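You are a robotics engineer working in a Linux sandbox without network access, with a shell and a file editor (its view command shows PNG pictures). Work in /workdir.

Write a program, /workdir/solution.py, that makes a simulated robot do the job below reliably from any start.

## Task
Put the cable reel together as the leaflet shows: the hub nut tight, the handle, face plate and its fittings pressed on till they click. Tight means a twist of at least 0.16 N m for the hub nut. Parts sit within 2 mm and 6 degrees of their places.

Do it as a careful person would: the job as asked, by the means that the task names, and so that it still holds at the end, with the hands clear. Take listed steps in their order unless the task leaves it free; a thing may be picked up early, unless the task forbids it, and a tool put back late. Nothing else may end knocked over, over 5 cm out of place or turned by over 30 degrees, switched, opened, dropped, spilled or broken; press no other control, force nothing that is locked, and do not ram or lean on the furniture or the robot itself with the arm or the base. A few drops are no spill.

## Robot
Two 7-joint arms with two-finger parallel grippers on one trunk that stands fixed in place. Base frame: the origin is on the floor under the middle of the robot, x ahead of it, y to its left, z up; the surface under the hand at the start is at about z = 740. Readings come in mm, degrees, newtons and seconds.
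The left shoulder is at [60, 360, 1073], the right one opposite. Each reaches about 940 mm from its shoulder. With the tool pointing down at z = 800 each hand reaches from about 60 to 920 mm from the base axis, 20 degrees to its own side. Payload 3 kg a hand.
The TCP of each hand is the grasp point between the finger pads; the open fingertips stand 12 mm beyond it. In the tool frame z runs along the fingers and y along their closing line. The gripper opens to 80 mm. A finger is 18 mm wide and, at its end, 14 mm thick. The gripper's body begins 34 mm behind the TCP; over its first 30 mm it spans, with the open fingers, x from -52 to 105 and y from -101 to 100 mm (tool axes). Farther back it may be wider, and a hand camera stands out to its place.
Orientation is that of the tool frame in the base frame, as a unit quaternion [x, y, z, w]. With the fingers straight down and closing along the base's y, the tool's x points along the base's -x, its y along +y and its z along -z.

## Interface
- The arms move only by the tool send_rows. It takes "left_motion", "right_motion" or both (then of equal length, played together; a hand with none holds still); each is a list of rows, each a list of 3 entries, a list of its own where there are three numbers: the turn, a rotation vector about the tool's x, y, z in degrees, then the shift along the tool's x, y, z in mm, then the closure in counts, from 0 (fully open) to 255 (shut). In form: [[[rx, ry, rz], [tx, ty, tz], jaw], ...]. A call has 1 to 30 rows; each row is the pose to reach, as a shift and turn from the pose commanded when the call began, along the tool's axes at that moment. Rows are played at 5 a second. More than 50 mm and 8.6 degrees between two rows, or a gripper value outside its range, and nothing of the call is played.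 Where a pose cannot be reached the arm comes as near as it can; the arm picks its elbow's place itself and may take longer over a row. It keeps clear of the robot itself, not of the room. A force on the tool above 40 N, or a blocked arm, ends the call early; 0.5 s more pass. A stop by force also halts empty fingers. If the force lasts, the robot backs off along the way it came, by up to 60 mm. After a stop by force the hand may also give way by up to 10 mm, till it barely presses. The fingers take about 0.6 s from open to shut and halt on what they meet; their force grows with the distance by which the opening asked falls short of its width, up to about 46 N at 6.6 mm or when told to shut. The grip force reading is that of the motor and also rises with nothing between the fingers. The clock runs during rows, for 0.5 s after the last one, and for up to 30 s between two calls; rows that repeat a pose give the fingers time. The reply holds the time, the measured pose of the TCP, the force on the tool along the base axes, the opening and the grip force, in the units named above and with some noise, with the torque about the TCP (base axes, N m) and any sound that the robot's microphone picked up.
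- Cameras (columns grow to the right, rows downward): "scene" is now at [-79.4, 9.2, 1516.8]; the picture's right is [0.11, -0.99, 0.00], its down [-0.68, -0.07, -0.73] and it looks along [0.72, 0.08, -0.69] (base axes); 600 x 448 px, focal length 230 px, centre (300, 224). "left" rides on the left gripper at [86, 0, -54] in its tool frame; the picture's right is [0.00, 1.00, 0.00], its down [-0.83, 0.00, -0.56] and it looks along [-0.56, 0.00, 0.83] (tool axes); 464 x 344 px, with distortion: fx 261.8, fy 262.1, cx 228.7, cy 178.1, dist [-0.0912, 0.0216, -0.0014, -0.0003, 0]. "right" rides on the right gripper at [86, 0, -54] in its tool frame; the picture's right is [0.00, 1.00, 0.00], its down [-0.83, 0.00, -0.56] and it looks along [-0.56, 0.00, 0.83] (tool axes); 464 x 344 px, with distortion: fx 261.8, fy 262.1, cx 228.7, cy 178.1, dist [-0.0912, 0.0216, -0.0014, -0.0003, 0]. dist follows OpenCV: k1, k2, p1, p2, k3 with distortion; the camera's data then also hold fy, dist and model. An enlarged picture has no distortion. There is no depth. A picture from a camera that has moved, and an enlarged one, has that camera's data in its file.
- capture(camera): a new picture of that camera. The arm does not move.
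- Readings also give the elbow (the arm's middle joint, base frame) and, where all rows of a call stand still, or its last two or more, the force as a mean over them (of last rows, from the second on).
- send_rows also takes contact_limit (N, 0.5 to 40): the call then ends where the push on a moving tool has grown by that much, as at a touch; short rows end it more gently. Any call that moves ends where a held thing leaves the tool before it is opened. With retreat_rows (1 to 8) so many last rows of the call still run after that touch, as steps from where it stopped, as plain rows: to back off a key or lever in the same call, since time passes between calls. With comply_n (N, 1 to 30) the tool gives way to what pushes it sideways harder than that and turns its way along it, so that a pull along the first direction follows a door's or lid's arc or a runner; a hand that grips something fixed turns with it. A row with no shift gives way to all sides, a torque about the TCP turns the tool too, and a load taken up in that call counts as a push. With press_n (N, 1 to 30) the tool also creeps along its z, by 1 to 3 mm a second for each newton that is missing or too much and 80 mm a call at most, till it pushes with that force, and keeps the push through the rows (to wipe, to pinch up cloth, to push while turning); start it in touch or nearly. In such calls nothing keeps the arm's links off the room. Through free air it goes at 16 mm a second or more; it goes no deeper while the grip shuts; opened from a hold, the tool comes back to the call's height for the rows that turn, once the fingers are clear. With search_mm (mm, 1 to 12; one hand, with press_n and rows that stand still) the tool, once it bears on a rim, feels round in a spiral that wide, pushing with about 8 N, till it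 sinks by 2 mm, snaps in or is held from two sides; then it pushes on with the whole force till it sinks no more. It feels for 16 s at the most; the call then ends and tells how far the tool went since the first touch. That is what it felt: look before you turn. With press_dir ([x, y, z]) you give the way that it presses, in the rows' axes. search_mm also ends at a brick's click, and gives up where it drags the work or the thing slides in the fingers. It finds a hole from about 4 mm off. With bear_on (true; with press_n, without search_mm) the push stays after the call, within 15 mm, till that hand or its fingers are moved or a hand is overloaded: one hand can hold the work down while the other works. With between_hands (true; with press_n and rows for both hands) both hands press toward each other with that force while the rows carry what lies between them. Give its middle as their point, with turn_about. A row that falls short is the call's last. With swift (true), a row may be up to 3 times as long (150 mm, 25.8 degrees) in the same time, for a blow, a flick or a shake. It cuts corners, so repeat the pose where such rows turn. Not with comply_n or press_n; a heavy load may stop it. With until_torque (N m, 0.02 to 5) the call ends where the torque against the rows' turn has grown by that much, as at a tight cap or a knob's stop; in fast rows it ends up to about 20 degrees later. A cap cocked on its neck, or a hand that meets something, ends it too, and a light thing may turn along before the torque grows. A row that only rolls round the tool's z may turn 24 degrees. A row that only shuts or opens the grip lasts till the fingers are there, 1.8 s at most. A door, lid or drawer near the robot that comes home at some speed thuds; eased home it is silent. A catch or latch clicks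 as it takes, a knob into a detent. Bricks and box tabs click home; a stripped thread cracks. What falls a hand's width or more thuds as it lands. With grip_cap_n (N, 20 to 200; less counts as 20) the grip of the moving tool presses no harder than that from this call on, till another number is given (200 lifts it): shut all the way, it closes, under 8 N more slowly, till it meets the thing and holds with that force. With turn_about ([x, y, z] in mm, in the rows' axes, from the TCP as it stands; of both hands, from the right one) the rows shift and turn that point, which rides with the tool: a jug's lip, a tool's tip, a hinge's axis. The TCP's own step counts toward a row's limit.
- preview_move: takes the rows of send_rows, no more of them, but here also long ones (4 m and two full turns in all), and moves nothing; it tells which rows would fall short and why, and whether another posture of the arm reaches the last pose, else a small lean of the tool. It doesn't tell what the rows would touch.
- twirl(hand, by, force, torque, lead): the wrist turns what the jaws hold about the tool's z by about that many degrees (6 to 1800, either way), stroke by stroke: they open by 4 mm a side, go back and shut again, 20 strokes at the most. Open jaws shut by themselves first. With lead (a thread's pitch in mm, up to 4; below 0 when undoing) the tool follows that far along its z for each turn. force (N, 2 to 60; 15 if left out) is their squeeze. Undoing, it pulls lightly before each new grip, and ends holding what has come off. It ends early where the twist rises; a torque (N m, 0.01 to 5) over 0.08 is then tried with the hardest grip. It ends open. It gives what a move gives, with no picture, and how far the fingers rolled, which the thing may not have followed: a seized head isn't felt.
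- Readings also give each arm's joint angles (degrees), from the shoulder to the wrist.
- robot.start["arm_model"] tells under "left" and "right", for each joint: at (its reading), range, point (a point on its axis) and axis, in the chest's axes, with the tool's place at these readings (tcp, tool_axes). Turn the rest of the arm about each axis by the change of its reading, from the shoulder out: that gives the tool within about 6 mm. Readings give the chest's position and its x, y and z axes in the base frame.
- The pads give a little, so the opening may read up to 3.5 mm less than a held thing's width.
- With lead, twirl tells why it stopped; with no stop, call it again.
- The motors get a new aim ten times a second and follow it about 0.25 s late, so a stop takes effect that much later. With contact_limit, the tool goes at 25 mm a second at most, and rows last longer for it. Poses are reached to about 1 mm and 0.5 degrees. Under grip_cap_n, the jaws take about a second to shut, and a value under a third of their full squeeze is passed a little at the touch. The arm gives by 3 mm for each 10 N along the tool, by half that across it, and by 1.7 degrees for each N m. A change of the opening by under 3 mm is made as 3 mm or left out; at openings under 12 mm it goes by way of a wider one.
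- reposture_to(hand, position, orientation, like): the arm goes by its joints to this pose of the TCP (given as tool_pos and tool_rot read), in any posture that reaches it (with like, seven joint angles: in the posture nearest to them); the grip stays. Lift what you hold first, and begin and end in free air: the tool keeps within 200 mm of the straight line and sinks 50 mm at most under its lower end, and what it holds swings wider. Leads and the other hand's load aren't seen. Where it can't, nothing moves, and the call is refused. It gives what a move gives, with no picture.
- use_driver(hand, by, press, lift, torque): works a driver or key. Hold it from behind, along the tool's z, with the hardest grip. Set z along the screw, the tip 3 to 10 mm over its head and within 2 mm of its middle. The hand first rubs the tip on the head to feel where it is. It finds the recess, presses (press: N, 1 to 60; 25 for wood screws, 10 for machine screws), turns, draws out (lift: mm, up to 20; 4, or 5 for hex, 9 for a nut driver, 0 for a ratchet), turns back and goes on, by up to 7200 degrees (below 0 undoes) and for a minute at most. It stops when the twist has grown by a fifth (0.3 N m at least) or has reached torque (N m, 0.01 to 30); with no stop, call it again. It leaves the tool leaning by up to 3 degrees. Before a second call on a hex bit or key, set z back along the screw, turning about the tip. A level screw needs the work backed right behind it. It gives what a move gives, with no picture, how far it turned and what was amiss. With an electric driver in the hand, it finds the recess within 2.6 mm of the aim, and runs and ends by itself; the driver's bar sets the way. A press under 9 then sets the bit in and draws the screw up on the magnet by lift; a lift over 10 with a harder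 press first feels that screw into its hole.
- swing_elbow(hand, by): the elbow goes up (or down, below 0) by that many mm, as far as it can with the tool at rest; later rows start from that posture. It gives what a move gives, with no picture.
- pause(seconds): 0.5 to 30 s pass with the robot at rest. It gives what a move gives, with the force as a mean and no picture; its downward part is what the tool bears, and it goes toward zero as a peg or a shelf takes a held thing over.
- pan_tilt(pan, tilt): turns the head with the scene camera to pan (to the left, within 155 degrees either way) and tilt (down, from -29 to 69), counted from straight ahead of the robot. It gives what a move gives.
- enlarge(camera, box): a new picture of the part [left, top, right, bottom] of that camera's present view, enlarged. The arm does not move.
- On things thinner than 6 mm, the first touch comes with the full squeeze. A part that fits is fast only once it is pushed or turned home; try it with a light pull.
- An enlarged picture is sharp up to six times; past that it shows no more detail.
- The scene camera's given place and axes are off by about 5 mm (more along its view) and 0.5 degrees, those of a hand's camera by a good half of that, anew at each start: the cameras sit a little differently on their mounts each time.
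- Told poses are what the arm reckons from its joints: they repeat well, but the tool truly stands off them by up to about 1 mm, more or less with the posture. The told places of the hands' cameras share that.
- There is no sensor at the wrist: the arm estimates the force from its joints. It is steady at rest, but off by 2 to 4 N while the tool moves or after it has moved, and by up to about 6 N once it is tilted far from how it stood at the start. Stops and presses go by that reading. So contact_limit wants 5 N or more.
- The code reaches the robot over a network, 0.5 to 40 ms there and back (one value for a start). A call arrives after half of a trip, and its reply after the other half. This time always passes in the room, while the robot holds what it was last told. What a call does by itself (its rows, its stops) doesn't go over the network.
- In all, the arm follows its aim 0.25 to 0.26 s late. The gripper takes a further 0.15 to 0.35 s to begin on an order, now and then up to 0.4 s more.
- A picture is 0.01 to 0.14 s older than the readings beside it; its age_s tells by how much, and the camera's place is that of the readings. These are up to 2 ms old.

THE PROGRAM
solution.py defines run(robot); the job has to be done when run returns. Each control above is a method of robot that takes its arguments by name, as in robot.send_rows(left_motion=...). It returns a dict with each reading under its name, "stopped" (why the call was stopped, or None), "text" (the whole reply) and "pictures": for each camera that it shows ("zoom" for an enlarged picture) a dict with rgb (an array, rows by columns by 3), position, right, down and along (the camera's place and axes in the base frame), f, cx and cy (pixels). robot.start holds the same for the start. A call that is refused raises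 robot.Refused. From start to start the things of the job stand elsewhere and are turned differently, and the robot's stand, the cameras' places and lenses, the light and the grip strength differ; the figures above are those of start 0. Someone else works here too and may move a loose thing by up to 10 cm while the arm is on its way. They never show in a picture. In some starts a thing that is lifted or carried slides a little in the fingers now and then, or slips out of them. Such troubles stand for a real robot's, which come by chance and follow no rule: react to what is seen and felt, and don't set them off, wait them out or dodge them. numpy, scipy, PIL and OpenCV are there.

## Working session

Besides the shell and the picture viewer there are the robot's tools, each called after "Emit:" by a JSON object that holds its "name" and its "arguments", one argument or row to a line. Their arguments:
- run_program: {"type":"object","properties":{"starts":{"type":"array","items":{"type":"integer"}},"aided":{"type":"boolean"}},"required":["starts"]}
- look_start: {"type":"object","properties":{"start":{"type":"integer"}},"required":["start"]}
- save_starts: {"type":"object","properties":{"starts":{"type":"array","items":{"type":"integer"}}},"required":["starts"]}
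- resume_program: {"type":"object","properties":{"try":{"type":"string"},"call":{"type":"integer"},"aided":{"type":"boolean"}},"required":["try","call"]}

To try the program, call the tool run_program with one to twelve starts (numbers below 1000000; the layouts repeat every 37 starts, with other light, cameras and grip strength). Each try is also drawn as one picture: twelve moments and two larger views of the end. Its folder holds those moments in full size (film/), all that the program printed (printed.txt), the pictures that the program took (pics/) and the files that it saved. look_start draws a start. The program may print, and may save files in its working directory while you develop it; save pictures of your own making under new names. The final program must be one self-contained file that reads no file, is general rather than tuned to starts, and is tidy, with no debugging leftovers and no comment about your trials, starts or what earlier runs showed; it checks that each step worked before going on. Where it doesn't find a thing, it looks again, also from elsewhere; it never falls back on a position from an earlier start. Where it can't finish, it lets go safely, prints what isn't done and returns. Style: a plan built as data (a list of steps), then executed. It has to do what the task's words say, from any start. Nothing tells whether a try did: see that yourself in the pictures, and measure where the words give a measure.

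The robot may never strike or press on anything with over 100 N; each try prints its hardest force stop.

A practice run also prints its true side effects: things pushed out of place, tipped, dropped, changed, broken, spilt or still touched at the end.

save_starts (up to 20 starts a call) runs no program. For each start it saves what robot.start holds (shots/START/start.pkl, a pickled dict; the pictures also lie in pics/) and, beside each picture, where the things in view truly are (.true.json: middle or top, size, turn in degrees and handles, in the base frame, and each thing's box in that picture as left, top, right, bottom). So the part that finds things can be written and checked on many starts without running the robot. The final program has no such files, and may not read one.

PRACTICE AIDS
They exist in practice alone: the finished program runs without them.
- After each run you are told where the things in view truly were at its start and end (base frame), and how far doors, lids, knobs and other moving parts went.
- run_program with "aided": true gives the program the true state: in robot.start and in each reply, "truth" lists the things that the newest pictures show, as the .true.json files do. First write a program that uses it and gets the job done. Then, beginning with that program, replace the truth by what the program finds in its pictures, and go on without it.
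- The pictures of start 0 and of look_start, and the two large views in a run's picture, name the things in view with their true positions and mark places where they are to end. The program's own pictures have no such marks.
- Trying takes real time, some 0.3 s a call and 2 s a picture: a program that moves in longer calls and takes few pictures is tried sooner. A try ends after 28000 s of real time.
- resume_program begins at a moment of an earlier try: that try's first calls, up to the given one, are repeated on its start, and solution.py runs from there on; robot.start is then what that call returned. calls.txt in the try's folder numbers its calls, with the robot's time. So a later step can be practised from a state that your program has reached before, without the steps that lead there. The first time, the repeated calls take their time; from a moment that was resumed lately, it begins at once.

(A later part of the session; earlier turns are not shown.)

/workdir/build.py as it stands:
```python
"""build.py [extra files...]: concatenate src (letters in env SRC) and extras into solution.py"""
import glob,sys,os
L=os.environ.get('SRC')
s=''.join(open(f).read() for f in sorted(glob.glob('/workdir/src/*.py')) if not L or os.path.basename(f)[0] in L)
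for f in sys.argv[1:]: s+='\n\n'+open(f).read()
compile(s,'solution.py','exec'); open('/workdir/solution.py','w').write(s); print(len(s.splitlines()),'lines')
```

```bash
cd /workdir; python build.py dev.py; cat sm.sh; wc -l dev.py; cat dev.py | head -100
```

```text
2537 lines
#!/bin/bash
# summary of runs: sm.sh 022
for d in /workdir/runs/$1_start*; do echo "== $(basename $d) $(tail -1 $d/calls.txt)"; grep -v '^\[' $d/dev.log | cut -c1-220 | head -${2:-14}; done
90 dev.py


# ---- development logging (never part of the final program)
np.set_printoptions(suppress=True, linewidth=200, precision=1)
import time as _time, pickle as _pickle, os as _os
from PIL import Image as _Image
_S = dict(n=0, calls=0, link=None)
_logfile = open('dev.log', 'w')
def _log(*a): _print(f"[{_S['calls']} t{_S['link'].readings['t']:.0f}]" if _S['link'] else '', *a, file=_logfile, flush=True)
_print = print
def print(*a, **k):
    _print(*a, **k)
    if 'file' not in k:
        import sys, traceback
        _print(*a, file=_logfile, flush=True)
        if sys.exc_info()[0] and not issubclass(sys.exc_info()[0], Setback): traceback.print_exc(file=_logfile)
def _draw(view, solid, pose, name):
    im = (255 * (np.clip(view.rgb, 0, 255) / 255.) ** 0.6).astype('uint8')
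    for so, po in (solid if isinstance(solid, list) else [(solid, pose)]):
        pts, px, n = view.outline(so, po)
        if len(px):
            o, s = view.edges_near(px, n, 3); hit = (s * np.exp(-0.5 * (o / 1.5) ** 2)).max(1)
            for p, h in zip(px, hit): cv2.circle(im, (int(p[0] * 16), int(p[1] * 16)), 10, (0, 255, 0) if h > 0.4 else (255, 0, 255), -1, cv2.LINE_AA, 4)
    _S['n'] += 1; _Image.fromarray(im).save(f"v{_S['n']:03d}_{name.replace(' ', '_')}.jpg", quality=88); return f"v{_S['n']:03d}"
def _wrap(owner, name):
    def deco(f):
        old = getattr(owner, name) if owner else globals()[name]
        new = lambda *a, **k: f(old, *a, **k)
        setattr(owner, name, new) if owner else globals().__setitem__(name, new)
    return deco
_calls = None
@_wrap(Link, 'call')
def _(old, self, name, **k):
    global _calls
    _S['link'] = self; r = old(self, name, **k); _S['calls'] += 1
    _calls = _calls or open('calls.log', 'w')
    side = k.get('hand') or ('left' if 'left_motion' in k else 'right' if 'right_motion' in k else _S.get('side', 'left')); _S['side'] = side
    opts = {a: b for a, b in k.items() if a in ('press_n', 'search_mm', 'contact_limit', 'by')}
    heard = [l for l in r['text'].splitlines() if l.startswith('heard')]
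    stop = (r.get('stopped') or '').replace('the force on the tool changed by as much as was asked', 'TOUCH').split('; the commanded')[0]
    if 't' in r:
        line = ' '.join(map(str, (name, side[0], opts or '', stop[:170], heard or '', np.array(r[f'{side}_tool_pos']), 'F', np.array(r[f'{side}_force']), 'Mz', r[f'{side}_moment'][2], 'gap', r[f'{side}_finger_gap'])))
        print(_S['calls'], r['t'], line, 'elbow', np.array(r[f'{side}_elbow']), 'q', np.round(r[f'{side}_joint angles']).astype(int), len(k.get(f'{side}_motion', [])), file=_calls, flush=True)
        if stop or heard or k.get('press_n', 0) > 5 or name == 'twirl': _log('   ', line)
    return r
def _dump(eyes, hand, view, tag, without=()):
    b = eyes.bench
    parts = [(p.kind.name, p.pose, p.host and p.host.kind.name, p.holder is not None, p in without) for p in b.parts]
    _pickle.dump(dict(png=cv2.imencode('.png', np.clip(view.rgb + 0.5, 0, 255).astype('uint8'))[1], f=view.f, cx=view.centre[0] + .5, cy=view.centre[1] + .5, pose=view.pose, tint=view.tint, tool=hand.pose, gap=hand.gap, side=hand.side, board=b.board, parts=parts),
                 open(f"d{_S['calls']:04d}_{tag}.pkl", 'wb'))
@_wrap(Eyes, 'view')
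def _(old, self, hand, points, pad, part):
    v = old(self, hand, points, pad, part); _dump(self, hand, v, 'view', [part] + self.bench.riders(part)); return v
@_wrap(Eyes, 'panorama')
def _(old, self, hand, station):
    v = old(self, hand, station); _dump(self, hand, v, 'pano'); return v
@_wrap(Eyes, 'inspect')
def _(old, self, part):
    before = part.middle; r = old(self, part); _log('  inspected', part.kind.name, r, before, part.middle, f'tilt {tilt_of(part.kind.tidied(part.pose)):.0f}'); return r
@_wrap(Eyes, 'refit')
def _(old, self, part, view, slack, reach, *a):
    before = part.pose; r = old(self, part, view, slack, reach, *a); m = part.kind.solid.middle
    _log('  see', part.kind.name, 'held' if part.holder else '', f'{r.score:.2f}/{r.points}', place(r.pose, m) - place(before, m), turn_between(before, r.pose), _draw(view, self.bench.shape(part), r.pose, part.kind.name)); return r
@_wrap(None, 'search')
def _(old, kind, scans, bench, relief, spots, lie, views=None):
    t = _time.process_time(); r = old(kind, scans, bench, relief, spots, lie, views)
    _log('  search', kind.name, 'anyhow' if lie is ANYHOW else 'things' if lie is ON_THINGS else '', f'{_time.process_time() - t:.0f}s', f'{r.score:.2f}', place(r.pose, kind.solid.middle), f'tilt {tilt_of(kind.tidied(r.pose)):.0f} head {heading(r.pose[:3,2]):.0f} yaw {heading(r.pose[:3,0]):.0f}', [_draw(v, kind.solid, r.pose, 'inspect') for v in views or []]); return r
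@_wrap(Eyes, 'take_stock')
def _(old, self, views, kinds, *a):
    r = old(self, views, kinds, *a)
    for v in views[-2:]: b = v.blockers; v.blockers = b[:1]; _draw(v, [(BOARD, self.bench.board)] + self.bench.blockers(), None, 'stock'); v.blockers = b
    return r
@_wrap(Eyes, 'calibrate')
def _(old, self, hand):
    old(self, hand); c = inverse(CAMERA_MOUNT) @ hand.mount; _log('  mount', hand.side, c[:3, 3], turn_between(np.eye(4), c))
@_wrap(Fitter, 'take')
def _(old, self, part, hop):
    _log(' take', part.kind.name, hop.hand.side, f'price {hop.price:.1f} last {hop.is_last} width {hop.width} lean', *(f'{tilt_of(p @ hop.grasp @ POINTING_DOWN):.0f}' for p in (hop.start, hop.end)), part.middle, hop.end[:3, 3]); return old(self, part, hop)
@_wrap(Mover, 'grip')
def _(old, self, hand, part, width):
    old(self, hand, part, width); _log('  grip', hand.gap, hand.force)
@_wrap(Mover, 'release')
def _(old, self, hand, part, host=None):
    _log('  release', part.kind.name, (inverse(host.pose) @ part.pose)[:3, 3] if host else part.middle, hand.force); old(self, hand, part, host)
@_wrap(Planner, 'better_place')
def _(old, self, shell, work):
    r = old(self, shell, work); _log(' better', shell.pose[:2, 3], r and (r[0].kind.name, r[1].hand.side, round(r[1].price, 1), r[1].end[:2, 3], round(heading((r[1].end @ inverse(r[1].start))[:3, 0])))); return r
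@_wrap(None, 'carry_out')
def _(old, step, fitter, setbacks):
    _S['link'] = fitter.link; _log('STEP', step.title, f'cpu {_time.process_time():.0f}'); return old(step, fitter, setbacks)
```

Emit:
{"name": "run_program", "arguments": {
  "starts": [89,113,123,125,126,127,128,129,130,148,149,150]
}}

```text
start 89: the program ran to its end; ended at 1131 s after 620 calls; force stops 1, the hardest at 40 N; side effects: none; picture: runs/035_start89/film.png
truly, at the start (base frame, mm): reel shell middle [784.0, 12.0, 775.0], turned -60.0 degrees; lead guide middle [582.0, 58.0, 770.0], turned 176.0 degrees; nylon washer middle [528.0, 117.0, 753.0], turned -42.0 degrees; nylon washer middle [521.0, 51.0, 753.0], turned 21.0 degrees; winding drum middle [778.0, 282.0, 768.0], turned 48.0 degrees; carrying handle middle [586.0, 354.0, 758.0], turned -73.0 degrees; hub nut middle [540.0, -70.0, 756.0], turned 29.0 degrees; face plate middle [784.0, -251.0, 762.0], turned 4.0 degrees; socket module middle [540.0, -185.0, 761.0], turned -104.0 degrees; reset cap middle [635.0, -271.0, 754.0], turned -150.0 degrees; pilot lens middle [611.0, -416.0, 754.0], turned 139.0 degrees; winding peg middle [552.0, -116.0, 756.0], turned -89.0 degrees; winding peg middle [626.0, -367.0, 756.0], turned 20.0 degrees; winding peg middle [574.0, -456.0, 747.0], turned -31.0 degrees; grey work board middle [700.0, -30.0, 744.0], turned -90.0 degrees; lifeboat middle [675.0, -580.0, 746.0], turned -90.0 degrees
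truly, at the end (base frame, mm): reel shell middle [638.0, 52.0, 775.0], turned -159.0 degrees; lead guide middle [557.0, 11.0, 779.0], turned -159.0 degrees; nylon washer middle [641.0, 43.0, 762.0], turned 66.0 degrees; nylon washer middle [641.0, 43.0, 779.0], turned 117.0 degrees; winding drum middle [642.0, 43.0, 785.0], turned 50.0 degrees; carrying handle middle [597.0, 158.0, 775.0], turned -159.0 degrees; hub nut middle [641.0, 43.0, 791.0], turned -125.0 degrees; face plate middle [642.0, 43.0, 810.0], turned -159.0 degrees; socket module middle [642.0, 43.0, 818.0], turned -159.0 degrees; reset cap middle [696.0, 41.0, 820.0], turned -128.0 degrees; winding peg middle [569.0, 54.0, 827.0], turned -7.0 degrees; winding peg middle [668.0, -25.0, 827.0], turned -57.0 degrees; winding peg middle [687.0, 100.0, 827.0], turned -69.0 degrees; lifeboat middle [675.0, -580.0, 746.0], turned -90.0 degrees; lifeboat middle [675.0, -650.0, 746.0], turned -90.0 degrees
The cable reel is put together.

start 113: the program ran to its end; ended at 1240 s after 676 calls; force stops 0; side effects: none; picture: runs/035_start113/film.png
truly, at the start (base frame, mm): reel shell middle [801.0, 120.0, 775.0], turned -90.0 degrees; lead guide middle [609.0, 254.0, 770.0], turned 21.0 degrees; nylon washer middle [567.0, 417.0, 752.0], turned 177.0 degrees; nylon washer middle [615.0, 200.0, 753.0], turned -90.0 degrees; winding drum middle [884.0, 397.0, 768.0], turned 106.0 degrees; carrying handle middle [625.0, 498.0, 758.0], turned -5.0 degrees; hub nut middle [614.0, 22.0, 756.0], turned -111.0 degrees; face plate middle [836.0, -99.0, 762.0], turned 87.0 degrees; socket module middle [592.0, 128.0, 761.0], turned -62.0 degrees; reset cap middle [686.0, -72.0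, 754.0], turned -141.0 degrees; pilot lens middle [661.0, -262.0, 754.0], turned 42.0 degrees; winding peg middle [616.0, -68.0, 756.0], turned -71.0 degrees; winding peg middle [692.0, -146.0, 756.0], turned 1.0 degrees; winding peg middle [591.0, -230.0, 756.0], turned 6.0 degrees; grey work board middle [750.0, 120.0, 744.0], turned -90.0 degrees; lifeboat middle [725.0, -430.0, 746.0], turned -90.0 degrees
truly, at the end (base frame, mm): reel shell middle [727.0, 113.0, 775.0], turned 180.0 degrees; lead guide middle [638.0, 103.0, 779.0], turned 0.0 degrees; nylon washer middle [727.0, 103.0, 779.0], turned 176.0 degrees; nylon washer middle [728.0, 103.0, 762.0], turned -167.0 degrees; winding drum middle [727.0, 103.0, 785.0], turned -14.0 degrees; carrying handle middle [727.0, 226.0, 775.0], turned 180.0 degrees; hub nut middle [727.0, 103.0, 791.0], turned -143.0 degrees; face plate middle [727.0, 103.0, 810.0], turned 179.0 degrees; socket module middle [727.0, 103.0, 818.0], turned 179.0 degrees; reset cap middle [777.0, 80.0, 820.0], turned 172.0 degrees; pilot lens middle [677.0, 82.0, 820.0], turned 68.0 degrees; winding peg middle [791.0, 139.0, 827.0], turned -46.0 degrees; winding peg middle [727.0, 30.0, 827.0], turned -135.0 degrees; lifeboat middle [725.0, -500.0, 746.0], turned -90.0 degrees; lifeboat middle [725.0, -430.0, 746.0], turned -90.0 degrees
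fit the winding peg: the winding peg slipped out of the fingers
fit the winding peg: the winding peg slipped out of the fingers
The cable reel is put together.

start 123: the program ran to its end; ended at 1298 s after 669 calls; force stops 0; side effects: none; picture: runs/035_start123/film.png
truly, at the start (base frame, mm): reel shell middle [600.0, 120.0, 775.0], turned -90.0 degrees; lead guide middle [383.0, 341.0, 770.0], turned -77.0 degrees; nylon washer middle [366.0, 493.0, 752.0], turned -82.0 degrees; nylon washer middle [382.0, 158.0, 753.0], turned -109.0 degrees; winding drum middle [607.0, 441.0, 768.0], turned -15.0 degrees; carrying handle middle [407.0, 431.0, 758.0], turned -3.0 degrees; hub nut middle [394.0, -140.0, 756.0], turned -174.0 degrees; face plate middle [623.0, -124.0, 762.0], turned -118.0 degrees; socket module middle [430.0, -45.0, 761.0], turned -90.0 degrees; reset cap middle [465.0, -130.0, 754.0], turned -90.0 degrees; pilot lens middle [465.0, -185.0, 754.0], turned -90.0 degrees; winding peg middle [359.0, -204.0, 747.0], turned -175.0 degrees; winding peg middle [478.0, -298.0, 747.0], turned 50.0 degrees; winding peg middle [396.0, -303.0, 747.0], turned 143.0 degrees; grey work board middle [550.0, 120.0, 744.0], turned -90.0 degrees; lifeboat middle [525.0, -430.0, 746.0], turned -90.0 degrees
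truly, at the end (base frame, mm): reel shell middle [601.0, 120.0, 775.0], turned -92.0 degrees; winding drum middle [610.0, 120.0, 785.0], turned 4.0 degrees; carrying handle middle [488.0, 124.0, 775.0], turned -92.0 degrees; face plate middle [610.0, 120.0, 810.0], turned -93.0 degrees; socket module middle [610.0, 120.0, 818.0], turned -93.0 degrees; winding peg middle [683.0, 117.0, 827.0], turned -93.0 degrees; winding peg middle [571.0, 59.0, 827.0], turned 89.0 degrees; winding peg middle [577.0, 185.0, 827.0], turned -96.0 degrees; lifeboat middle [525.0, -500.0, 746.0], turned -90.0 degrees; lifeboat middle [525.0, -430.0, 746.0], turned -90.0 degrees; radar mast middle [525.0, -570.0, 758.0], turned -90.0 degrees; cabin block middle [625.0, -435.0, 747.0], turned -90.0 degrees; model hull middle [615.0, -694.0, 802.0], turned -90.0 degrees; long deckhouse middle [720.0, -450.0, 748.0], turned -90.0 degrees
fit the winding peg: the fingers met something over the winding peg
fit the winding peg: the fingers met something over the winding peg
The cable reel is put together.

start 125: the program ran to its end; ended at 1245 s after 634 calls; force stops 0; side effects: none; picture: runs/035_start125/film.png
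truly, at the start (base frame, mm): reel shell middle [751.0, 170.0, 775.0], turned -90.0 degrees; lead guide middle [522.0, 507.0, 770.0], turned 6.0 degrees; nylon washer middle [563.0, 341.0, 753.0], turned 32.0 degrees; nylon washer middle [565.0, 250.0, 753.0], turned -90.0 degrees; winding drum middle [836.0, 470.0, 768.0], turned 113.0 degrees; carrying handle middle [577.0, 436.0, 758.0], turned 93.0 degrees; hub nut middle [535.0, 115.0, 756.0], turned -152.0 degrees; face plate middle [760.0, -80.0, 762.0], turned -90.0 degrees; socket module middle [559.0, 4.0, 761.0], turned -148.0 degrees; reset cap middle [636.0, -50.0, 754.0], turned 90.0 degrees; pilot lens middle [556.0, -120.0, 754.0], turned -20.0 degrees; winding peg middle [550.0, -72.0, 756.0], turned -125.0 degrees; winding peg middle [610.0, -254.0, 747.0], turned -34.0 degrees; winding peg middle [575.0, -252.0, 747.0], turned -133.0 degrees; lifeboat middle [675.0, -380.0, 746.0], turned -90.0 degrees; lifeboat middle [675.0, -450.0, 746.0], turned -90.0 degrees
truly, at the end (base frame, mm): reel shell middle [626.0, 170.0, 775.0], turned -94.0 degrees; lead guide middle [629.0, 80.0, 779.0], turned 86.0 degrees; nylon washer middle [636.0, 169.0, 762.0], turned -46.0 degrees; nylon washer middle [635.0, 169.0, 779.0], turned -33.0 degrees; winding drum middle [635.0, 169.0, 785.0], turned 41.0 degrees; carrying handle middle [513.0, 178.0, 775.0], turned -94.0 degrees; hub nut middle [636.0, 169.0, 791.0], turned 164.0 degrees; face plate middle [635.0, 169.0, 810.0], turned -94.0 degrees; socket module middle [635.0, 169.0, 818.0], turned -94.0 degrees; reset cap middle [660.0, 217.0, 820.0], turned 32.0 degrees; pilot lens middle [654.0, 118.0, 820.0], turned -61.0 degrees; winding peg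 middle [708.0, 164.0, 827.0], turned 85.0 degrees; radar mast middle [675.0, -520.0, 758.0], turned -90.0 degrees; lifeboat middle [675.0, -450.0, 746.0], turned -90.0 degrees; lifeboat middle [675.0, -380.0, 746.0], turned -90.0 degrees
The cable reel is put together.

start 126: the program ran to its end; ended at 1147 s after 630 calls; force stops 0; side effects: none; picture: runs/035_start126/film.png
truly, at the start (base frame, mm): reel shell middle [784.0, 12.0, 775.0], turned -60.0 degrees; lead guide middle [582.0, 58.0, 770.0], turned 176.0 degrees; nylon washer middle [528.0, 117.0, 753.0], turned -42.0 degrees; nylon washer middle [521.0, 51.0, 753.0], turned 21.0 degrees; winding drum middle [778.0, 282.0, 768.0], turned 48.0 degrees; carrying handle middle [586.0, 354.0, 758.0], turned -73.0 degrees; hub nut middle [540.0, -70.0, 756.0], turned 29.0 degrees; face plate middle [784.0, -251.0, 762.0], turned 4.0 degrees; socket module middle [540.0, -185.0, 761.0], turned -104.0 degrees; reset cap middle [635.0, -271.0, 754.0], turned -150.0 degrees; pilot lens middle [611.0, -416.0, 754.0], turned 139.0 degrees; winding peg middle [552.0, -116.0, 756.0], turned -89.0 degrees; winding peg middle [626.0, -367.0, 756.0], turned 20.0 degrees; winding peg middle [574.0, -456.0, 747.0], turned -31.0 degrees; lifeboat middle [675.0, -580.0, 746.0], turned -90.0 degrees; grey work board middle [700.0, -30.0, 744.0], turned -90.0 degrees
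truly, at the end (base frame, mm): reel shell middle [639.0, 51.0, 775.0], turned -159.0 degrees; lead guide middle [559.0, 10.0, 779.0], turned -159.0 degrees; nylon washer middle [642.0, 42.0, 779.0], turned 70.0 degrees; nylon washer middle [643.0, 43.0, 762.0], turned 121.0 degrees; winding drum middle [642.0, 42.0, 785.0], turned 75.0 degrees; carrying handle middle [599.0, 157.0, 775.0], turned -159.0 degrees; hub nut middle [643.0, 42.0, 791.0], turned -124.0 degrees; face plate middle [642.0, 42.0, 810.0], turned -159.0 degrees; socket module middle [642.0, 42.0, 818.0], turned -159.0 degrees; reset cap middle [697.0, 39.0, 820.0], turned -132.0 degrees; winding peg middle [570.0, 53.0, 827.0], turned -8.0 degrees; winding peg middle [669.0, -26.0, 827.0], turned -70.0 degrees; winding peg middle [688.0, 99.0, 827.0], turned -86.0 degrees; lifeboat middle [675.0, -580.0, 746.0], turned -90.0 degrees; lifeboat middle [675.0, -650.0, 746.0], turned -90.0 degrees
fit the face plate: the face plate slipped out of the fingers
The cable reel is put together.

start 127: the program ran to its end; ended at 1359 s after 709 calls; force stops 0; side effects: none; picture: runs/035_start127/film.png
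truly, at the start (base frame, mm): reel shell middle [772.0, 103.0, 775.0], turned 96.0 degrees; lead guide middle [556.0, 329.0, 770.0], turned 169.0 degrees; nylon washer middle [533.0, 219.0, 753.0], turned -179.0 degrees; nylon washer middle [529.0, 147.0, 753.0], turned -134.0 degrees; winding drum middle [828.0, 427.0, 768.0], turned -110.0 degrees; carrying handle middle [584.0, 449.0, 758.0], turned 117.0 degrees; hub nut middle [590.0, 53.0, 756.0], turned -122.0 degrees; face plate middle [760.0, -130.0, 762.0], turned -90.0 degrees; socket module middle [543.0, -63.0, 761.0], turned -34.0 degrees; reset cap middle [617.0, -87.0, 754.0], turned -95.0 degrees; pilot lens middle [621.0, -303.0, 745.0], turned 70.0 degrees; winding peg middle [525.0, 22.0, 756.0], turned 2.0 degrees; winding peg middle [628.0, -158.0, 756.0], turned -84.0 degrees; winding peg middle [552.0, -301.0, 747.0], turned -54.0 degrees; grey work board middle [700.0, 120.0, 744.0], turned -90.0 degrees; lifeboat middle [675.0, -430.0, 746.0], turned -90.0 degrees
truly, at the end (base frame, mm): reel shell middle [602.0, 192.0, 775.0], turned 154.0 degrees; lead guide middle [517.0, 223.0, 779.0], turned 154.0 degrees; nylon washer middle [598.0, 184.0, 762.0], turned 167.0 degrees; nylon washer middle [598.0, 183.0, 779.0], turned -133.0 degrees; winding drum middle [598.0, 183.0, 785.0], turned -107.0 degrees; carrying handle middle [652.0, 294.0, 775.0], turned 154.0 degrees; hub nut middle [598.0, 184.0, 791.0], turned -143.0 degrees; face plate middle [598.0, 183.0, 810.0], turned 154.0 degrees; socket module middle [598.0, 183.0, 818.0], turned 154.0 degrees; pilot lens middle [543.0, 185.0, 820.0], turned -17.0 degrees; winding peg middle [670.0, 188.0, 827.0], turned -42.0 degrees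; lifeboat middle [675.0, -500.0, 746.0], turned -90.0 degrees; lifeboat middle [675.0, -430.0, 746.0], turned -90.0 degrees; radar mast middle [675.0, -570.0, 758.0], turned -90.0 degrees
fit the face plate: the fingers met something over the face plate
The cable reel is put together.

start 128: the program ran to its end; ended at 1239 s after 659 calls; force stops 0; side effects: none; picture: runs/035_start128/film.png
truly, at the start (base frame, mm): reel shell middle [751.0, -30.0, 775.0], turned -90.0 degrees; lead guide middle [554.0, 112.0, 770.0], turned -95.0 degrees; nylon washer middle [567.0, 68.0, 753.0], turned -9.0 degrees; nylon washer middle [522.0, -24.0, 753.0], turned -59.0 degrees; winding drum middle [739.0, 248.0, 768.0], turned 113.0 degrees; carrying handle middle [549.0, 301.0, 758.0], turned -75.0 degrees; hub nut middle [556.0, -91.0, 756.0], turned -23.0 degrees; face plate middle [743.0, -238.0, 762.0], turned 0.0 degrees; socket module middle [549.0, -287.0, 761.0], turned -74.0 degrees; reset cap middle [615.0, -280.0, 754.0], turned -90.0 degrees; pilot lens middle [769.0, -382.0, 754.0], turned 75.0 degrees; winding peg middle [528.0, -404.0, 756.0], turned 1.0 degrees; winding peg middle [670.0, -419.0, 756.0], turned -74.0 degrees; winding peg middle [604.0, -443.0, 747.0], turned -72.0 degrees; grey work board middle [700.0, -30.0, 744.0], turned -90.0 degrees
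truly, at the end (base frame, mm): reel shell middle [650.0, 26.0, 775.0], turned -69.0 degrees; lead guide middle [691.0, -54.0, 779.0], turned -70.0 degrees; nylon washer middle [658.0, 30.0, 762.0], turned 24.0 degrees; nylon washer middle [659.0, 29.0, 779.0], turned -37.0 degrees; winding drum middle [659.0, 29.0, 785.0], turned 99.0 degrees; carrying handle middle [543.0, -14.0, 775.0], turned -69.0 degrees; hub nut middle [659.0, 30.0, 791.0], turned -28.0 degrees; face plate middle [659.0, 29.0, 810.0], turned -70.0 degrees; socket module middle [659.0, 29.0, 818.0], turned -70.0 degrees; reset cap middle [662.0, 84.0, 820.0], turned -3.0 degrees; pilot lens middle [697.0, -10.0, 820.0], turned -170.0 degrees; winding peg middle [727.0, 55.0, 827.0], turned -148.0 degrees; winding peg middle [647.0, -42.0, 827.0], turned -12.0 degrees; lifeboat middle [675.0, -580.0, 746.0], turned -90.0 degrees; lifeboat middle [675.0, -650.0, 746.0], turned -90.0 degrees
bring the shell within reach: the fingers shut at 0.0 mm on the reel shell, not at 5.0 mm
The cable reel is put together.

start 129: the program ran to its end; ended at 1269 s after 656 calls; force stops 0; side effects: none; picture: runs/035_start129/film.png
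truly, at the start (base frame, mm): reel shell middle [745.0, 79.0, 775.0], turned 174.0 degrees; lead guide middle [501.0, 304.0, 770.0], turned 93.0 degrees; nylon washer middle [489.0, 226.0, 753.0], turned 12.0 degrees; nylon washer middle [467.0, 126.0, 752.0], turned -104.0 degrees; winding drum middle [720.0, 367.0, 768.0], turned 61.0 degrees; carrying handle middle [529.0, 468.0, 759.0], turned 149.0 degrees; hub nut middle [495.0, 38.0, 756.0], turned 147.0 degrees; face plate middle [746.0, -171.0, 762.0], turned -81.0 degrees; socket module middle [492.0, -131.0, 761.0], turned 0.0 degrees; reset cap middle [582.0, -121.0, 754.0], turned 119.0 degrees; pilot lens middle [655.0, -321.0, 754.0], turned 136.0 degrees; winding peg middle [522.0, -17.0, 756.0], turned -42.0 degrees; winding peg middle [586.0, -327.0, 756.0], turned -121.0 degrees; winding peg middle [511.0, -361.0, 747.0], turned -60.0 degrees; grey work board middle [651.0, 71.0, 744.0], turned -90.0 degrees; lifeboat middle [625.0, -480.0, 746.0], turned -90.0 degrees
truly, at the end (base frame, mm): reel shell middle [684.0, 56.0, 775.0], turned 174.0 degrees; lead guide middle [593.0, 56.0, 779.0], turned -6.0 degrees; nylon washer middle [682.0, 47.0, 762.0], turned 6.0 degrees; nylon washer middle [683.0, 47.0, 779.0], turned 129.0 degrees; winding drum middle [682.0, 47.0, 785.0], turned 29.0 degrees; carrying handle middle [695.0, 169.0, 775.0], turned 174.0 degrees; hub nut middle [683.0, 47.0, 791.0], turned 124.0 degrees; face plate middle [682.0, 47.0, 810.0], turned 174.0 degrees; socket module middle [682.0, 47.0, 818.0], turned 174.0 degrees; reset cap middle [730.0, 19.0, 820.0], turned -105.0 degrees; pilot lens middle [630.0, 30.0, 820.0], turned 144.0 degrees; winding peg middle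 [749.0, 76.0, 827.0], turned -96.0 degrees; winding peg middle [674.0, -26.0, 827.0], turned -111.0 degrees; lifeboat middle [625.0, -480.0, 746.0], turned -90.0 degrees; lifeboat middle [625.0, -550.0, 746.0], turned -90.0 degrees; radar mast middle [625.0, -620.0, 758.0], turned -90.0 degrees
The cable reel is put together.

start 130: the program ran to its end; ended at 1180 s after 630 calls; force stops 0; side effects: none; picture: runs/035_start130/film.png
truly, at the start (base frame, mm): reel shell middle [819.0, 93.0, 775.0], turned -110.0 degrees; lead guide middle [592.0, 248.0, 770.0], turned 84.0 degrees; nylon washer middle [579.0, 177.0, 753.0], turned -43.0 degrees; nylon washer middle [605.0, -32.0, 753.0], turned 176.0 degrees; winding drum middle [805.0, 407.0, 768.0], turned -53.0 degrees; carrying handle middle [628.0, 438.0, 758.0], turned -82.0 degrees; hub nut middle [619.0, 41.0, 756.0], turned 82.0 degrees; face plate middle [844.0, -161.0, 762.0], turned 168.0 degrees; socket module middle [606.0, -110.0, 761.0], turned 127.0 degrees; reset cap middle [700.0, -62.0, 754.0], turned 72.0 degrees; pilot lens middle [758.0, -314.0, 754.0], turned 153.0 degrees; winding peg middle [558.0, -260.0, 751.0], turned 140.0 degrees; winding peg middle [671.0, -338.0, 747.0], turned -93.0 degrees; winding peg middle [623.0, -260.0, 756.0], turned 68.0 degrees; grey work board middle [750.0, 70.0, 744.0], turned -90.0 degrees; lifeboat middle [725.0, -480.0, 746.0], turned -90.0 degrees
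truly, at the end (base frame, mm): reel shell middle [678.0, 157.0, 775.0], turned -149.0 degrees; lead guide middle [606.0, 103.0, 779.0], turned 31.0 degrees; nylon washer middle [683.0, 149.0, 779.0], turned -57.0 degrees; nylon washer middle [683.0, 149.0, 762.0], turned -155.0 degrees; winding drum middle [683.0, 149.0, 785.0], turned -82.0 degrees; carrying handle middle [620.0, 254.0, 775.0], turned -149.0 degrees; hub nut middle [683.0, 149.0, 791.0], turned 48.0 degrees; face plate middle [683.0, 149.0, 810.0], turned -149.0 degrees; socket module middle [683.0, 149.0, 818.0], turned -149.0 degrees; reset cap middle [737.0, 156.0, 820.0], turned 108.0 degrees; winding peg middle [721.0, 87.0, 827.0], turned -173.0 degrees; winding peg middle [610.0, 147.0, 827.0], turned -37.0 degrees; winding peg middle [718.0, 213.0, 827.0], turned -26.0 degrees; lifeboat middle [725.0, -480.0, 746.0], turned -90.0 degrees
The cable reel is put together.

start 148: the program ran to its end; ended at 1143 s after 618 calls; force stops 0; side effects: none; picture: runs/035_start148/film.png
truly, at the start (base frame, mm): reel shell middle [800.0, 208.0, 775.0], turned 109.0 degrees; lead guide middle [632.0, 385.0, 770.0], turned -90.0 degrees; nylon washer middle [621.0, 336.0, 753.0], turned -23.0 degrees; nylon washer middle [595.0, 251.0, 753.0], turned 37.0 degrees; winding drum middle [813.0, 456.0, 768.0], turned 0.0 degrees; carrying handle middle [637.0, 551.0, 758.0], turned -105.0 degrees; hub nut middle [594.0, 126.0, 756.0], turned -147.0 degrees; face plate middle [809.0, -79.0, 762.0], turned -90.0 degrees; socket module middle [629.0, 61.0, 761.0], turned 0.0 degrees; reset cap middle [671.0, -54.0, 754.0], turned 51.0 degrees; pilot lens middle [765.0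, -207.0, 754.0], turned -88.0 degrees; winding peg middle [555.0, -120.0, 752.0], turned -163.0 degrees; winding peg middle [656.0, -118.0, 756.0], turned -39.0 degrees; winding peg middle [603.0, -227.0, 756.0], turned 155.0 degrees; lifeboat middle [725.0, -380.0, 746.0], turned -90.0 degrees; cabin block middle [825.0, -385.0, 747.0], turned -90.0 degrees
truly, at the end (base frame, mm): reel shell middle [636.0, 211.0, 775.0], turned 178.0 degrees; lead guide middle [546.0, 205.0, 779.0], turned 178.0 degrees; nylon washer middle [635.0, 201.0, 762.0], turned -19.0 degrees; nylon washer middle [635.0, 201.0, 779.0], turned 41.0 degrees; winding drum middle [635.0, 201.0, 785.0], turned 10.0 degrees; carrying handle middle [640.0, 324.0, 775.0], turned 178.0 degrees; hub nut middle [635.0, 201.0, 791.0], turned -11.0 degrees; face plate middle [635.0, 201.0, 810.0], turned 175.0 degrees; socket module middle [635.0, 201.0, 818.0], turned 175.0 degrees; reset cap middle [683.0, 175.0, 820.0], turned 61.0 degrees; pilot lens middle [583.0, 183.0, 820.0], turned -90.0 degrees; winding peg middle [629.0, 128.0, 827.0], turned 129.0 degrees; winding peg middle [575.0, 242.0, 827.0], turned 74.0 degrees; radar mast middle [725.0, -520.0, 758.0], turned -90.0 degrees; lifeboat middle [725.0, -450.0, 746.0], turned -90.0 degrees
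The cable reel is put together.

start 149: the program ran to its end; ended at 1350 s after 684 calls; force stops 0; side effects: none; picture: runs/035_start149/film.png
truly, at the start (base frame, mm): reel shell middle [686.0, 153.0, 775.0], turned -164.0 degrees; lead guide middle [485.0, 285.0, 770.0], turned -90.0 degrees; nylon washer middle [426.0, 228.0, 753.0], turned 28.0 degrees; nylon washer middle [433.0, 89.0, 753.0], turned 39.0 degrees; winding drum middle [697.0, 397.0, 768.0], turned 3.0 degrees; carrying handle middle [444.0, 438.0, 758.0], turned -107.0 degrees; hub nut middle [413.0, -8.0, 753.0], turned -24.0 degrees; face plate middle [660.0, -180.0, 762.0], turned -90.0 degrees; socket module middle [489.0, -96.0, 761.0], turned 44.0 degrees; reset cap middle [541.0, -185.0, 754.0], turned -63.0 degrees; pilot lens middle [470.0, -246.0, 754.0], turned 167.0 degrees; winding peg middle [411.0, -101.0, 747.0], turned 168.0 degrees; winding peg middle [592.0, -299.0, 756.0], turned 30.0 degrees; winding peg middle [487.0, -305.0, 756.0], turned 163.0 degrees; grey work board middle [600.0, 70.0, 744.0], turned -90.0 degrees; lifeboat middle [575.0, -480.0, 746.0], turned -90.0 degrees
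truly, at the end (base frame, mm): reel shell middle [648.0, 98.0, 775.0], turned 180.0 degrees; lead guide middle [558.0, 89.0, 779.0], turned -180.0 degrees; nylon washer middle [648.0, 89.0, 779.0], turned 6.0 degrees; nylon washer middle [648.0, 89.0, 762.0], turned 43.0 degrees; winding drum middle [648.0, 88.0, 785.0], turned -35.0 degrees; carrying handle middle [649.0, 212.0, 775.0], turned 180.0 degrees; hub nut middle [648.0, 89.0, 791.0], turned -174.0 degrees; face plate middle [648.0, 88.0, 810.0], turned 179.0 degrees; socket module middle [648.0, 88.0, 818.0], turned 179.0 degrees; reset cap middle [697.0, 65.0, 820.0], turned 80.0 degrees; winding peg middle [585.0, 126.0, 827.0], turned -120.0 degrees; winding peg middle [646.0, 15.0, 827.0], turned -86.0 degrees; winding peg middle [712.0, 124.0, 827.0], turned 116.0 degrees; lifeboat middle [575.0, -480.0, 746.0], turned -90.0 degrees; lifeboat middle [575.0, -550.0, 746.0], turned -90.0 degrees; radar mast middle [575.0, -620.0, 758.0], turned -90.0 degrees
fit the socket module: the right hand was stopped: stopped in row 6 (right hand): the held thing left the tool; the commanded pose is now the measured one
fit the socket module: the socket module slipped out of the fingers
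The cable reel is put together.

start 150: the program ran to its end; ended at 1149 s after 619 calls; force stops 0; side effects: none; picture: runs/035_start150/film.png
truly, at the start (base frame, mm): reel shell middle [800.0, 120.0, 775.0], turned -90.0 degrees; lead guide middle [609.0, 254.0, 770.0], turned 21.0 degrees; nylon washer middle [567.0, 417.0, 752.0], turned 177.0 degrees; nylon washer middle [615.0, 200.0, 753.0], turned -90.0 degrees; winding drum middle [884.0, 397.0, 768.0], turned 107.0 degrees; carrying handle middle [625.0, 498.0, 758.0], turned -5.0 degrees; hub nut middle [614.0, 22.0, 756.0], turned -111.0 degrees; face plate middle [836.0, -99.0, 762.0], turned 87.0 degrees; socket module middle [592.0, 128.0, 761.0], turned -62.0 degrees; reset cap middle [686.0, -72.0, 754.0], turned -141.0 degrees; pilot lens middle [661.0, -262.0, 754.0], turned 42.0 degrees; winding peg middle [616.0, -68.0, 756.0], turned -71.0 degrees; winding peg middle [692.0, -146.0, 756.0], turned 1.0 degrees; winding peg middle [591.0, -230.0, 756.0], turned 6.0 degrees; grey work board middle [750.0, 120.0, 744.0], turned -90.0 degrees; lifeboat middle [725.0, -430.0, 746.0], turned -90.0 degrees
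truly, at the end (base frame, mm): reel shell middle [730.0, 112.0, 775.0], turned 179.0 degrees; lead guide middle [640.0, 105.0, 779.0], turned -1.0 degrees; nylon washer middle [730.0, 102.0, 779.0], turned 176.0 degrees; nylon washer middle [730.0, 103.0, 762.0], turned -165.0 degrees; winding drum middle [730.0, 102.0, 785.0], turned 102.0 degrees; carrying handle middle [731.0, 226.0, 775.0], turned 179.0 degrees; hub nut middle [730.0, 103.0, 791.0], turned -142.0 degrees; face plate middle [730.0, 102.0, 810.0], turned 179.0 degrees; socket module middle [730.0, 102.0, 818.0], turned 179.0 degrees; reset cap middle [779.0, 79.0, 820.0], turned 167.0 degrees; pilot lens middle [679.0, 81.0, 820.0], turned 46.0 degrees; winding peg middle [794.0, 137.0, 827.0], turned -130.0 degrees; winding peg middle [667.0, 140.0, 827.0], turned -132.0 degrees; winding peg middle [728.0, 29.0, 827.0], turned -130.0 degrees; lifeboat middle [725.0, -500.0, 746.0], turned -90.0 degrees; lifeboat middle [725.0, -430.0, 746.0], turned -90.0 degrees
The cable reel is put together.
```

```bash
cd /workdir; ./sm.sh 035; for d in runs/035_start*; do echo $(basename $d) snaps $(grep -o "snap" $d/calls.log | wc -l) pops $(grep -o "pop" $d/calls.log | wc -l); done
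```

```text
== 035_start113 676 1240.5 s reposture_to
fit the winding peg: the winding peg slipped out of the fingers
fit the winding peg: the winding peg slipped out of the fingers
The cable reel is put together.
== 035_start123 669 1298.3 s send_rows
fit the winding peg: the fingers met something over the winding peg
fit the winding peg: the fingers met something over the winding peg
The cable reel is put together.
== 035_start125 634 1245.5 s reposture_to
The cable reel is put together.
== 035_start126 630 1146.8 s reposture_to
fit the face plate: the face plate slipped out of the fingers
The cable reel is put together.
== 035_start127 709 1359.3 s reposture_to
fit the face plate: the fingers met something over the face plate
The cable reel is put together.
== 035_start128 659 1238.9 s reposture_to
bring the shell within reach: the fingers shut at 0.0 mm on the reel shell, not at 5.0 mm
The cable reel is put together.
== 035_start129 656 1269.4 s reposture_to
The cable reel is put together.
== 035_start130 630 1179.5 s reposture_to
The cable reel is put together.
== 035_start148 618 1143.4 s reposture_to
The cable reel is put together.
== 035_start149 684 1350.0 s reposture_to
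fit the socket module: the right hand was stopped: stopped in row 6 (right hand): the held thing left the tool; the commanded pose is now the measured one
fit the socket module: the socket module slipped out of the fingers
The cable reel is put together.
== 035_start150 619 1149.1 s reposture_to
The cable reel is put together.
== 035_start89 620 1130.8 s reposture_to
The cable reel is put together.
035_start113 snaps 8 pops 0
035_start123 snaps 8 pops 0
035_start125 snaps 8 pops 0
035_start126 snaps 8 pops 0
035_start127 snaps 8 pops 0
035_start128 snaps 8 pops 0
035_start129 snaps 8 pops 0
035_start130 snaps 8 pops 0
035_start148 snaps 8 pops 0
035_start149 snaps 8 pops 0
035_start150 snaps 8 pops 0
035_start89 snaps 8 pops 0
```

View /workdir/runs/035_start123/film.png

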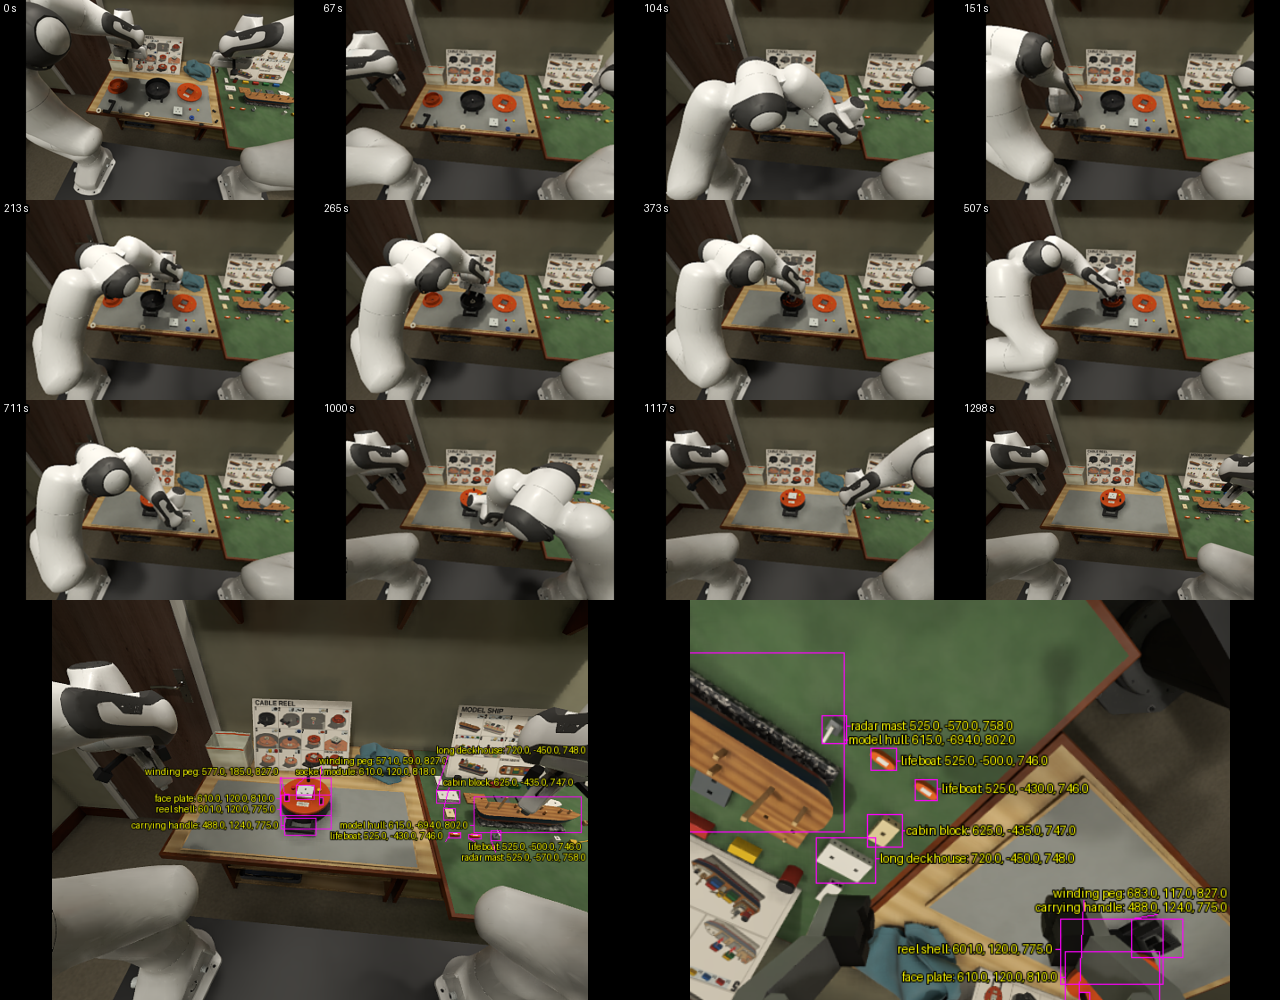

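```bash
cd /workdir; grep -n -B12 -A8 "met something" runs/035_start123/dev.log | cut -c1-210 | head -70; echo; for d in runs/03[345]_start*; do echo "$(basename $d) $(awk '/STEP turn the face/{f=1} /STEP make sure/{f=0} f' $d/dev.log | grep -c 'see carrying')"; done | tr '\n' ';'
```

```text
191-[544 t1047]   see face plate  0.72/1000 [ 0.2 -0.4  0.1] [0.  0.  0.1] v071
192-[549 t1055]     send_rows r {'contact_limit': 6} stopped in row 5 (right hand): TOUCH  [575.3 185.9 839.2] F [-0.5 -0.8  1.7] Mz 0.08 gap 13.1
193-[550 t1056]     send_rows r {'press_n': 18}   [575.5 185.8 837.9] F [-0.9 -1.1 17. ] Mz 0.13 gap 13.1
194-[551 t1058]     send_rows r {'press_n': 30}  ['heard: snap'] [575.8 185.9 831.9] F [-2.  -2.1 28.8] Mz 0.27 gap 13.1
195-[552 t1060]   release winding peg [-63.2 -37.8  16.2] [1.8 0.7 4. ]
196-[557 t1066]   see winding peg  0.79/156 [ 0.  -0.7 -0.8] [ 1.2  0.1 -0. ] v072
197-[557 t1066] STEP fit the winding peg cpu 200
198-[564 t1081]   search winding peg things 0s 0.78 [ 478.1 -297.7  747.1] tilt 90 head 50 yaw -43 ['v073', 'v074']
199-[564 t1081]   inspected winding peg True [ 476.6 -297.3  748. ] [ 478.1 -297.7  747. ] tilt 90
200-[564 t1081]  take winding peg right price 14.2 last False width 14.0 lean 40 40 [ 478.1 -297.7  747. ] [ 447.8 -211.4  751.4]
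201-[567 t1091]   see winding peg  0.87/150 [-0.2 -0.3 -0.4] [-0.3  0.2  0. ] v075
202-[569 t1095]     send_rows r {'contact_limit': 7} stopped in row 7 (right hand): TOUCH  [ 480.1 -296.4  761.9] F [-0.1 -1.5 -0.9] Mz 0.25 gap 22.1
203:fit the winding peg: the fingers met something over the winding peg
204-[575 t1107]   see face plate  0.79/1640 [ 0.3 -0.7 -0.4] [-0.   0.1  0.7] v076
205-[582 t1124]   search winding peg things 0s 0.83 [ 477.9 -297.9  747.3] tilt 91 head 50 yaw -44 ['v077', 'v078']
206-[582 t1124]   inspected winding peg True [ 477.9 -298.   746.6] [ 477.9 -297.9  747.3] tilt 91
207-[582 t1124]  take winding peg right price 17.2 last False width 14.0 lean 41 40 [ 477.9 -297.9  747.3] [ 447.8 -211.5  751.4]
208-[585 t1135]   see winding peg  0.87/152 [ 0.1  0.  -0.6] [-0.1  0.1  0.2] v079
209-[587 t1138]     send_rows r {'contact_limit': 7} stopped in row 7 (right hand): TOUCH  [ 479.6 -296.1  762.4] F [-0.4 -1.5 -1.3] Mz 0.11 gap 22.1
210:fit the winding peg: the fingers met something over the winding peg
211-[593 t1150]   see face plate  0.80/1644 [-0.1  0.2 -0.2] [ 0.1 -0.  -0.1] v080
212-[600 t1167]   search winding peg things 0s 0.79 [ 478.1 -297.6  746.6] tilt 90 head 50 yaw 137 ['v081', 'v082']
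213-[600 t1167]   inspected winding peg True [ 478.  -297.9  746.7] [ 478.1 -297.6  747. ] tilt 90
214-[600 t1167]  take winding peg left price 22.9 last False width 14.0 lean 40 40 [ 478.1 -297.6  747. ] [483.7 -49.2 756.9]
215-[606 t1194]   see winding peg  0.81/130 [ 0.1 -0.2 -0.3] [-0.   0.   0.1] v083
216-[609 t1199]   grip 12.8 [-0.3  0.3  1. ]
217-[615 t1211]   see winding peg held 0.69/142 [0.2 0.3 0.3] [-0.1  0.1  0.1] v084
218-[616 t1213]   release winding peg [477.7 -59.5 756.7] [-2.8  0.5  1.9]

033_start111 2;033_start39 1;033_start74 2;033_start76 2;033_start81 2;033_start84 1;033_start86 1;033_start89 0;033_start90 1;033_start91 2;033_start92 1;033_start93 1;034_start112 1;034_start114 1;034_start115 1;034_start116 1;034_start117 1;034_start118 1;034_start119 1;034_start120 1;034_start121 1;034_start122 1;034_start124 2;034_start89 0;035_start113 1;035_start123 1;035_start125 2;035_start126 2;035_start127 1;035_start128 2;035_start129 1;035_start130 2;035_start148 1;035_start149 1;035_start150 2;035_start89 2;
```

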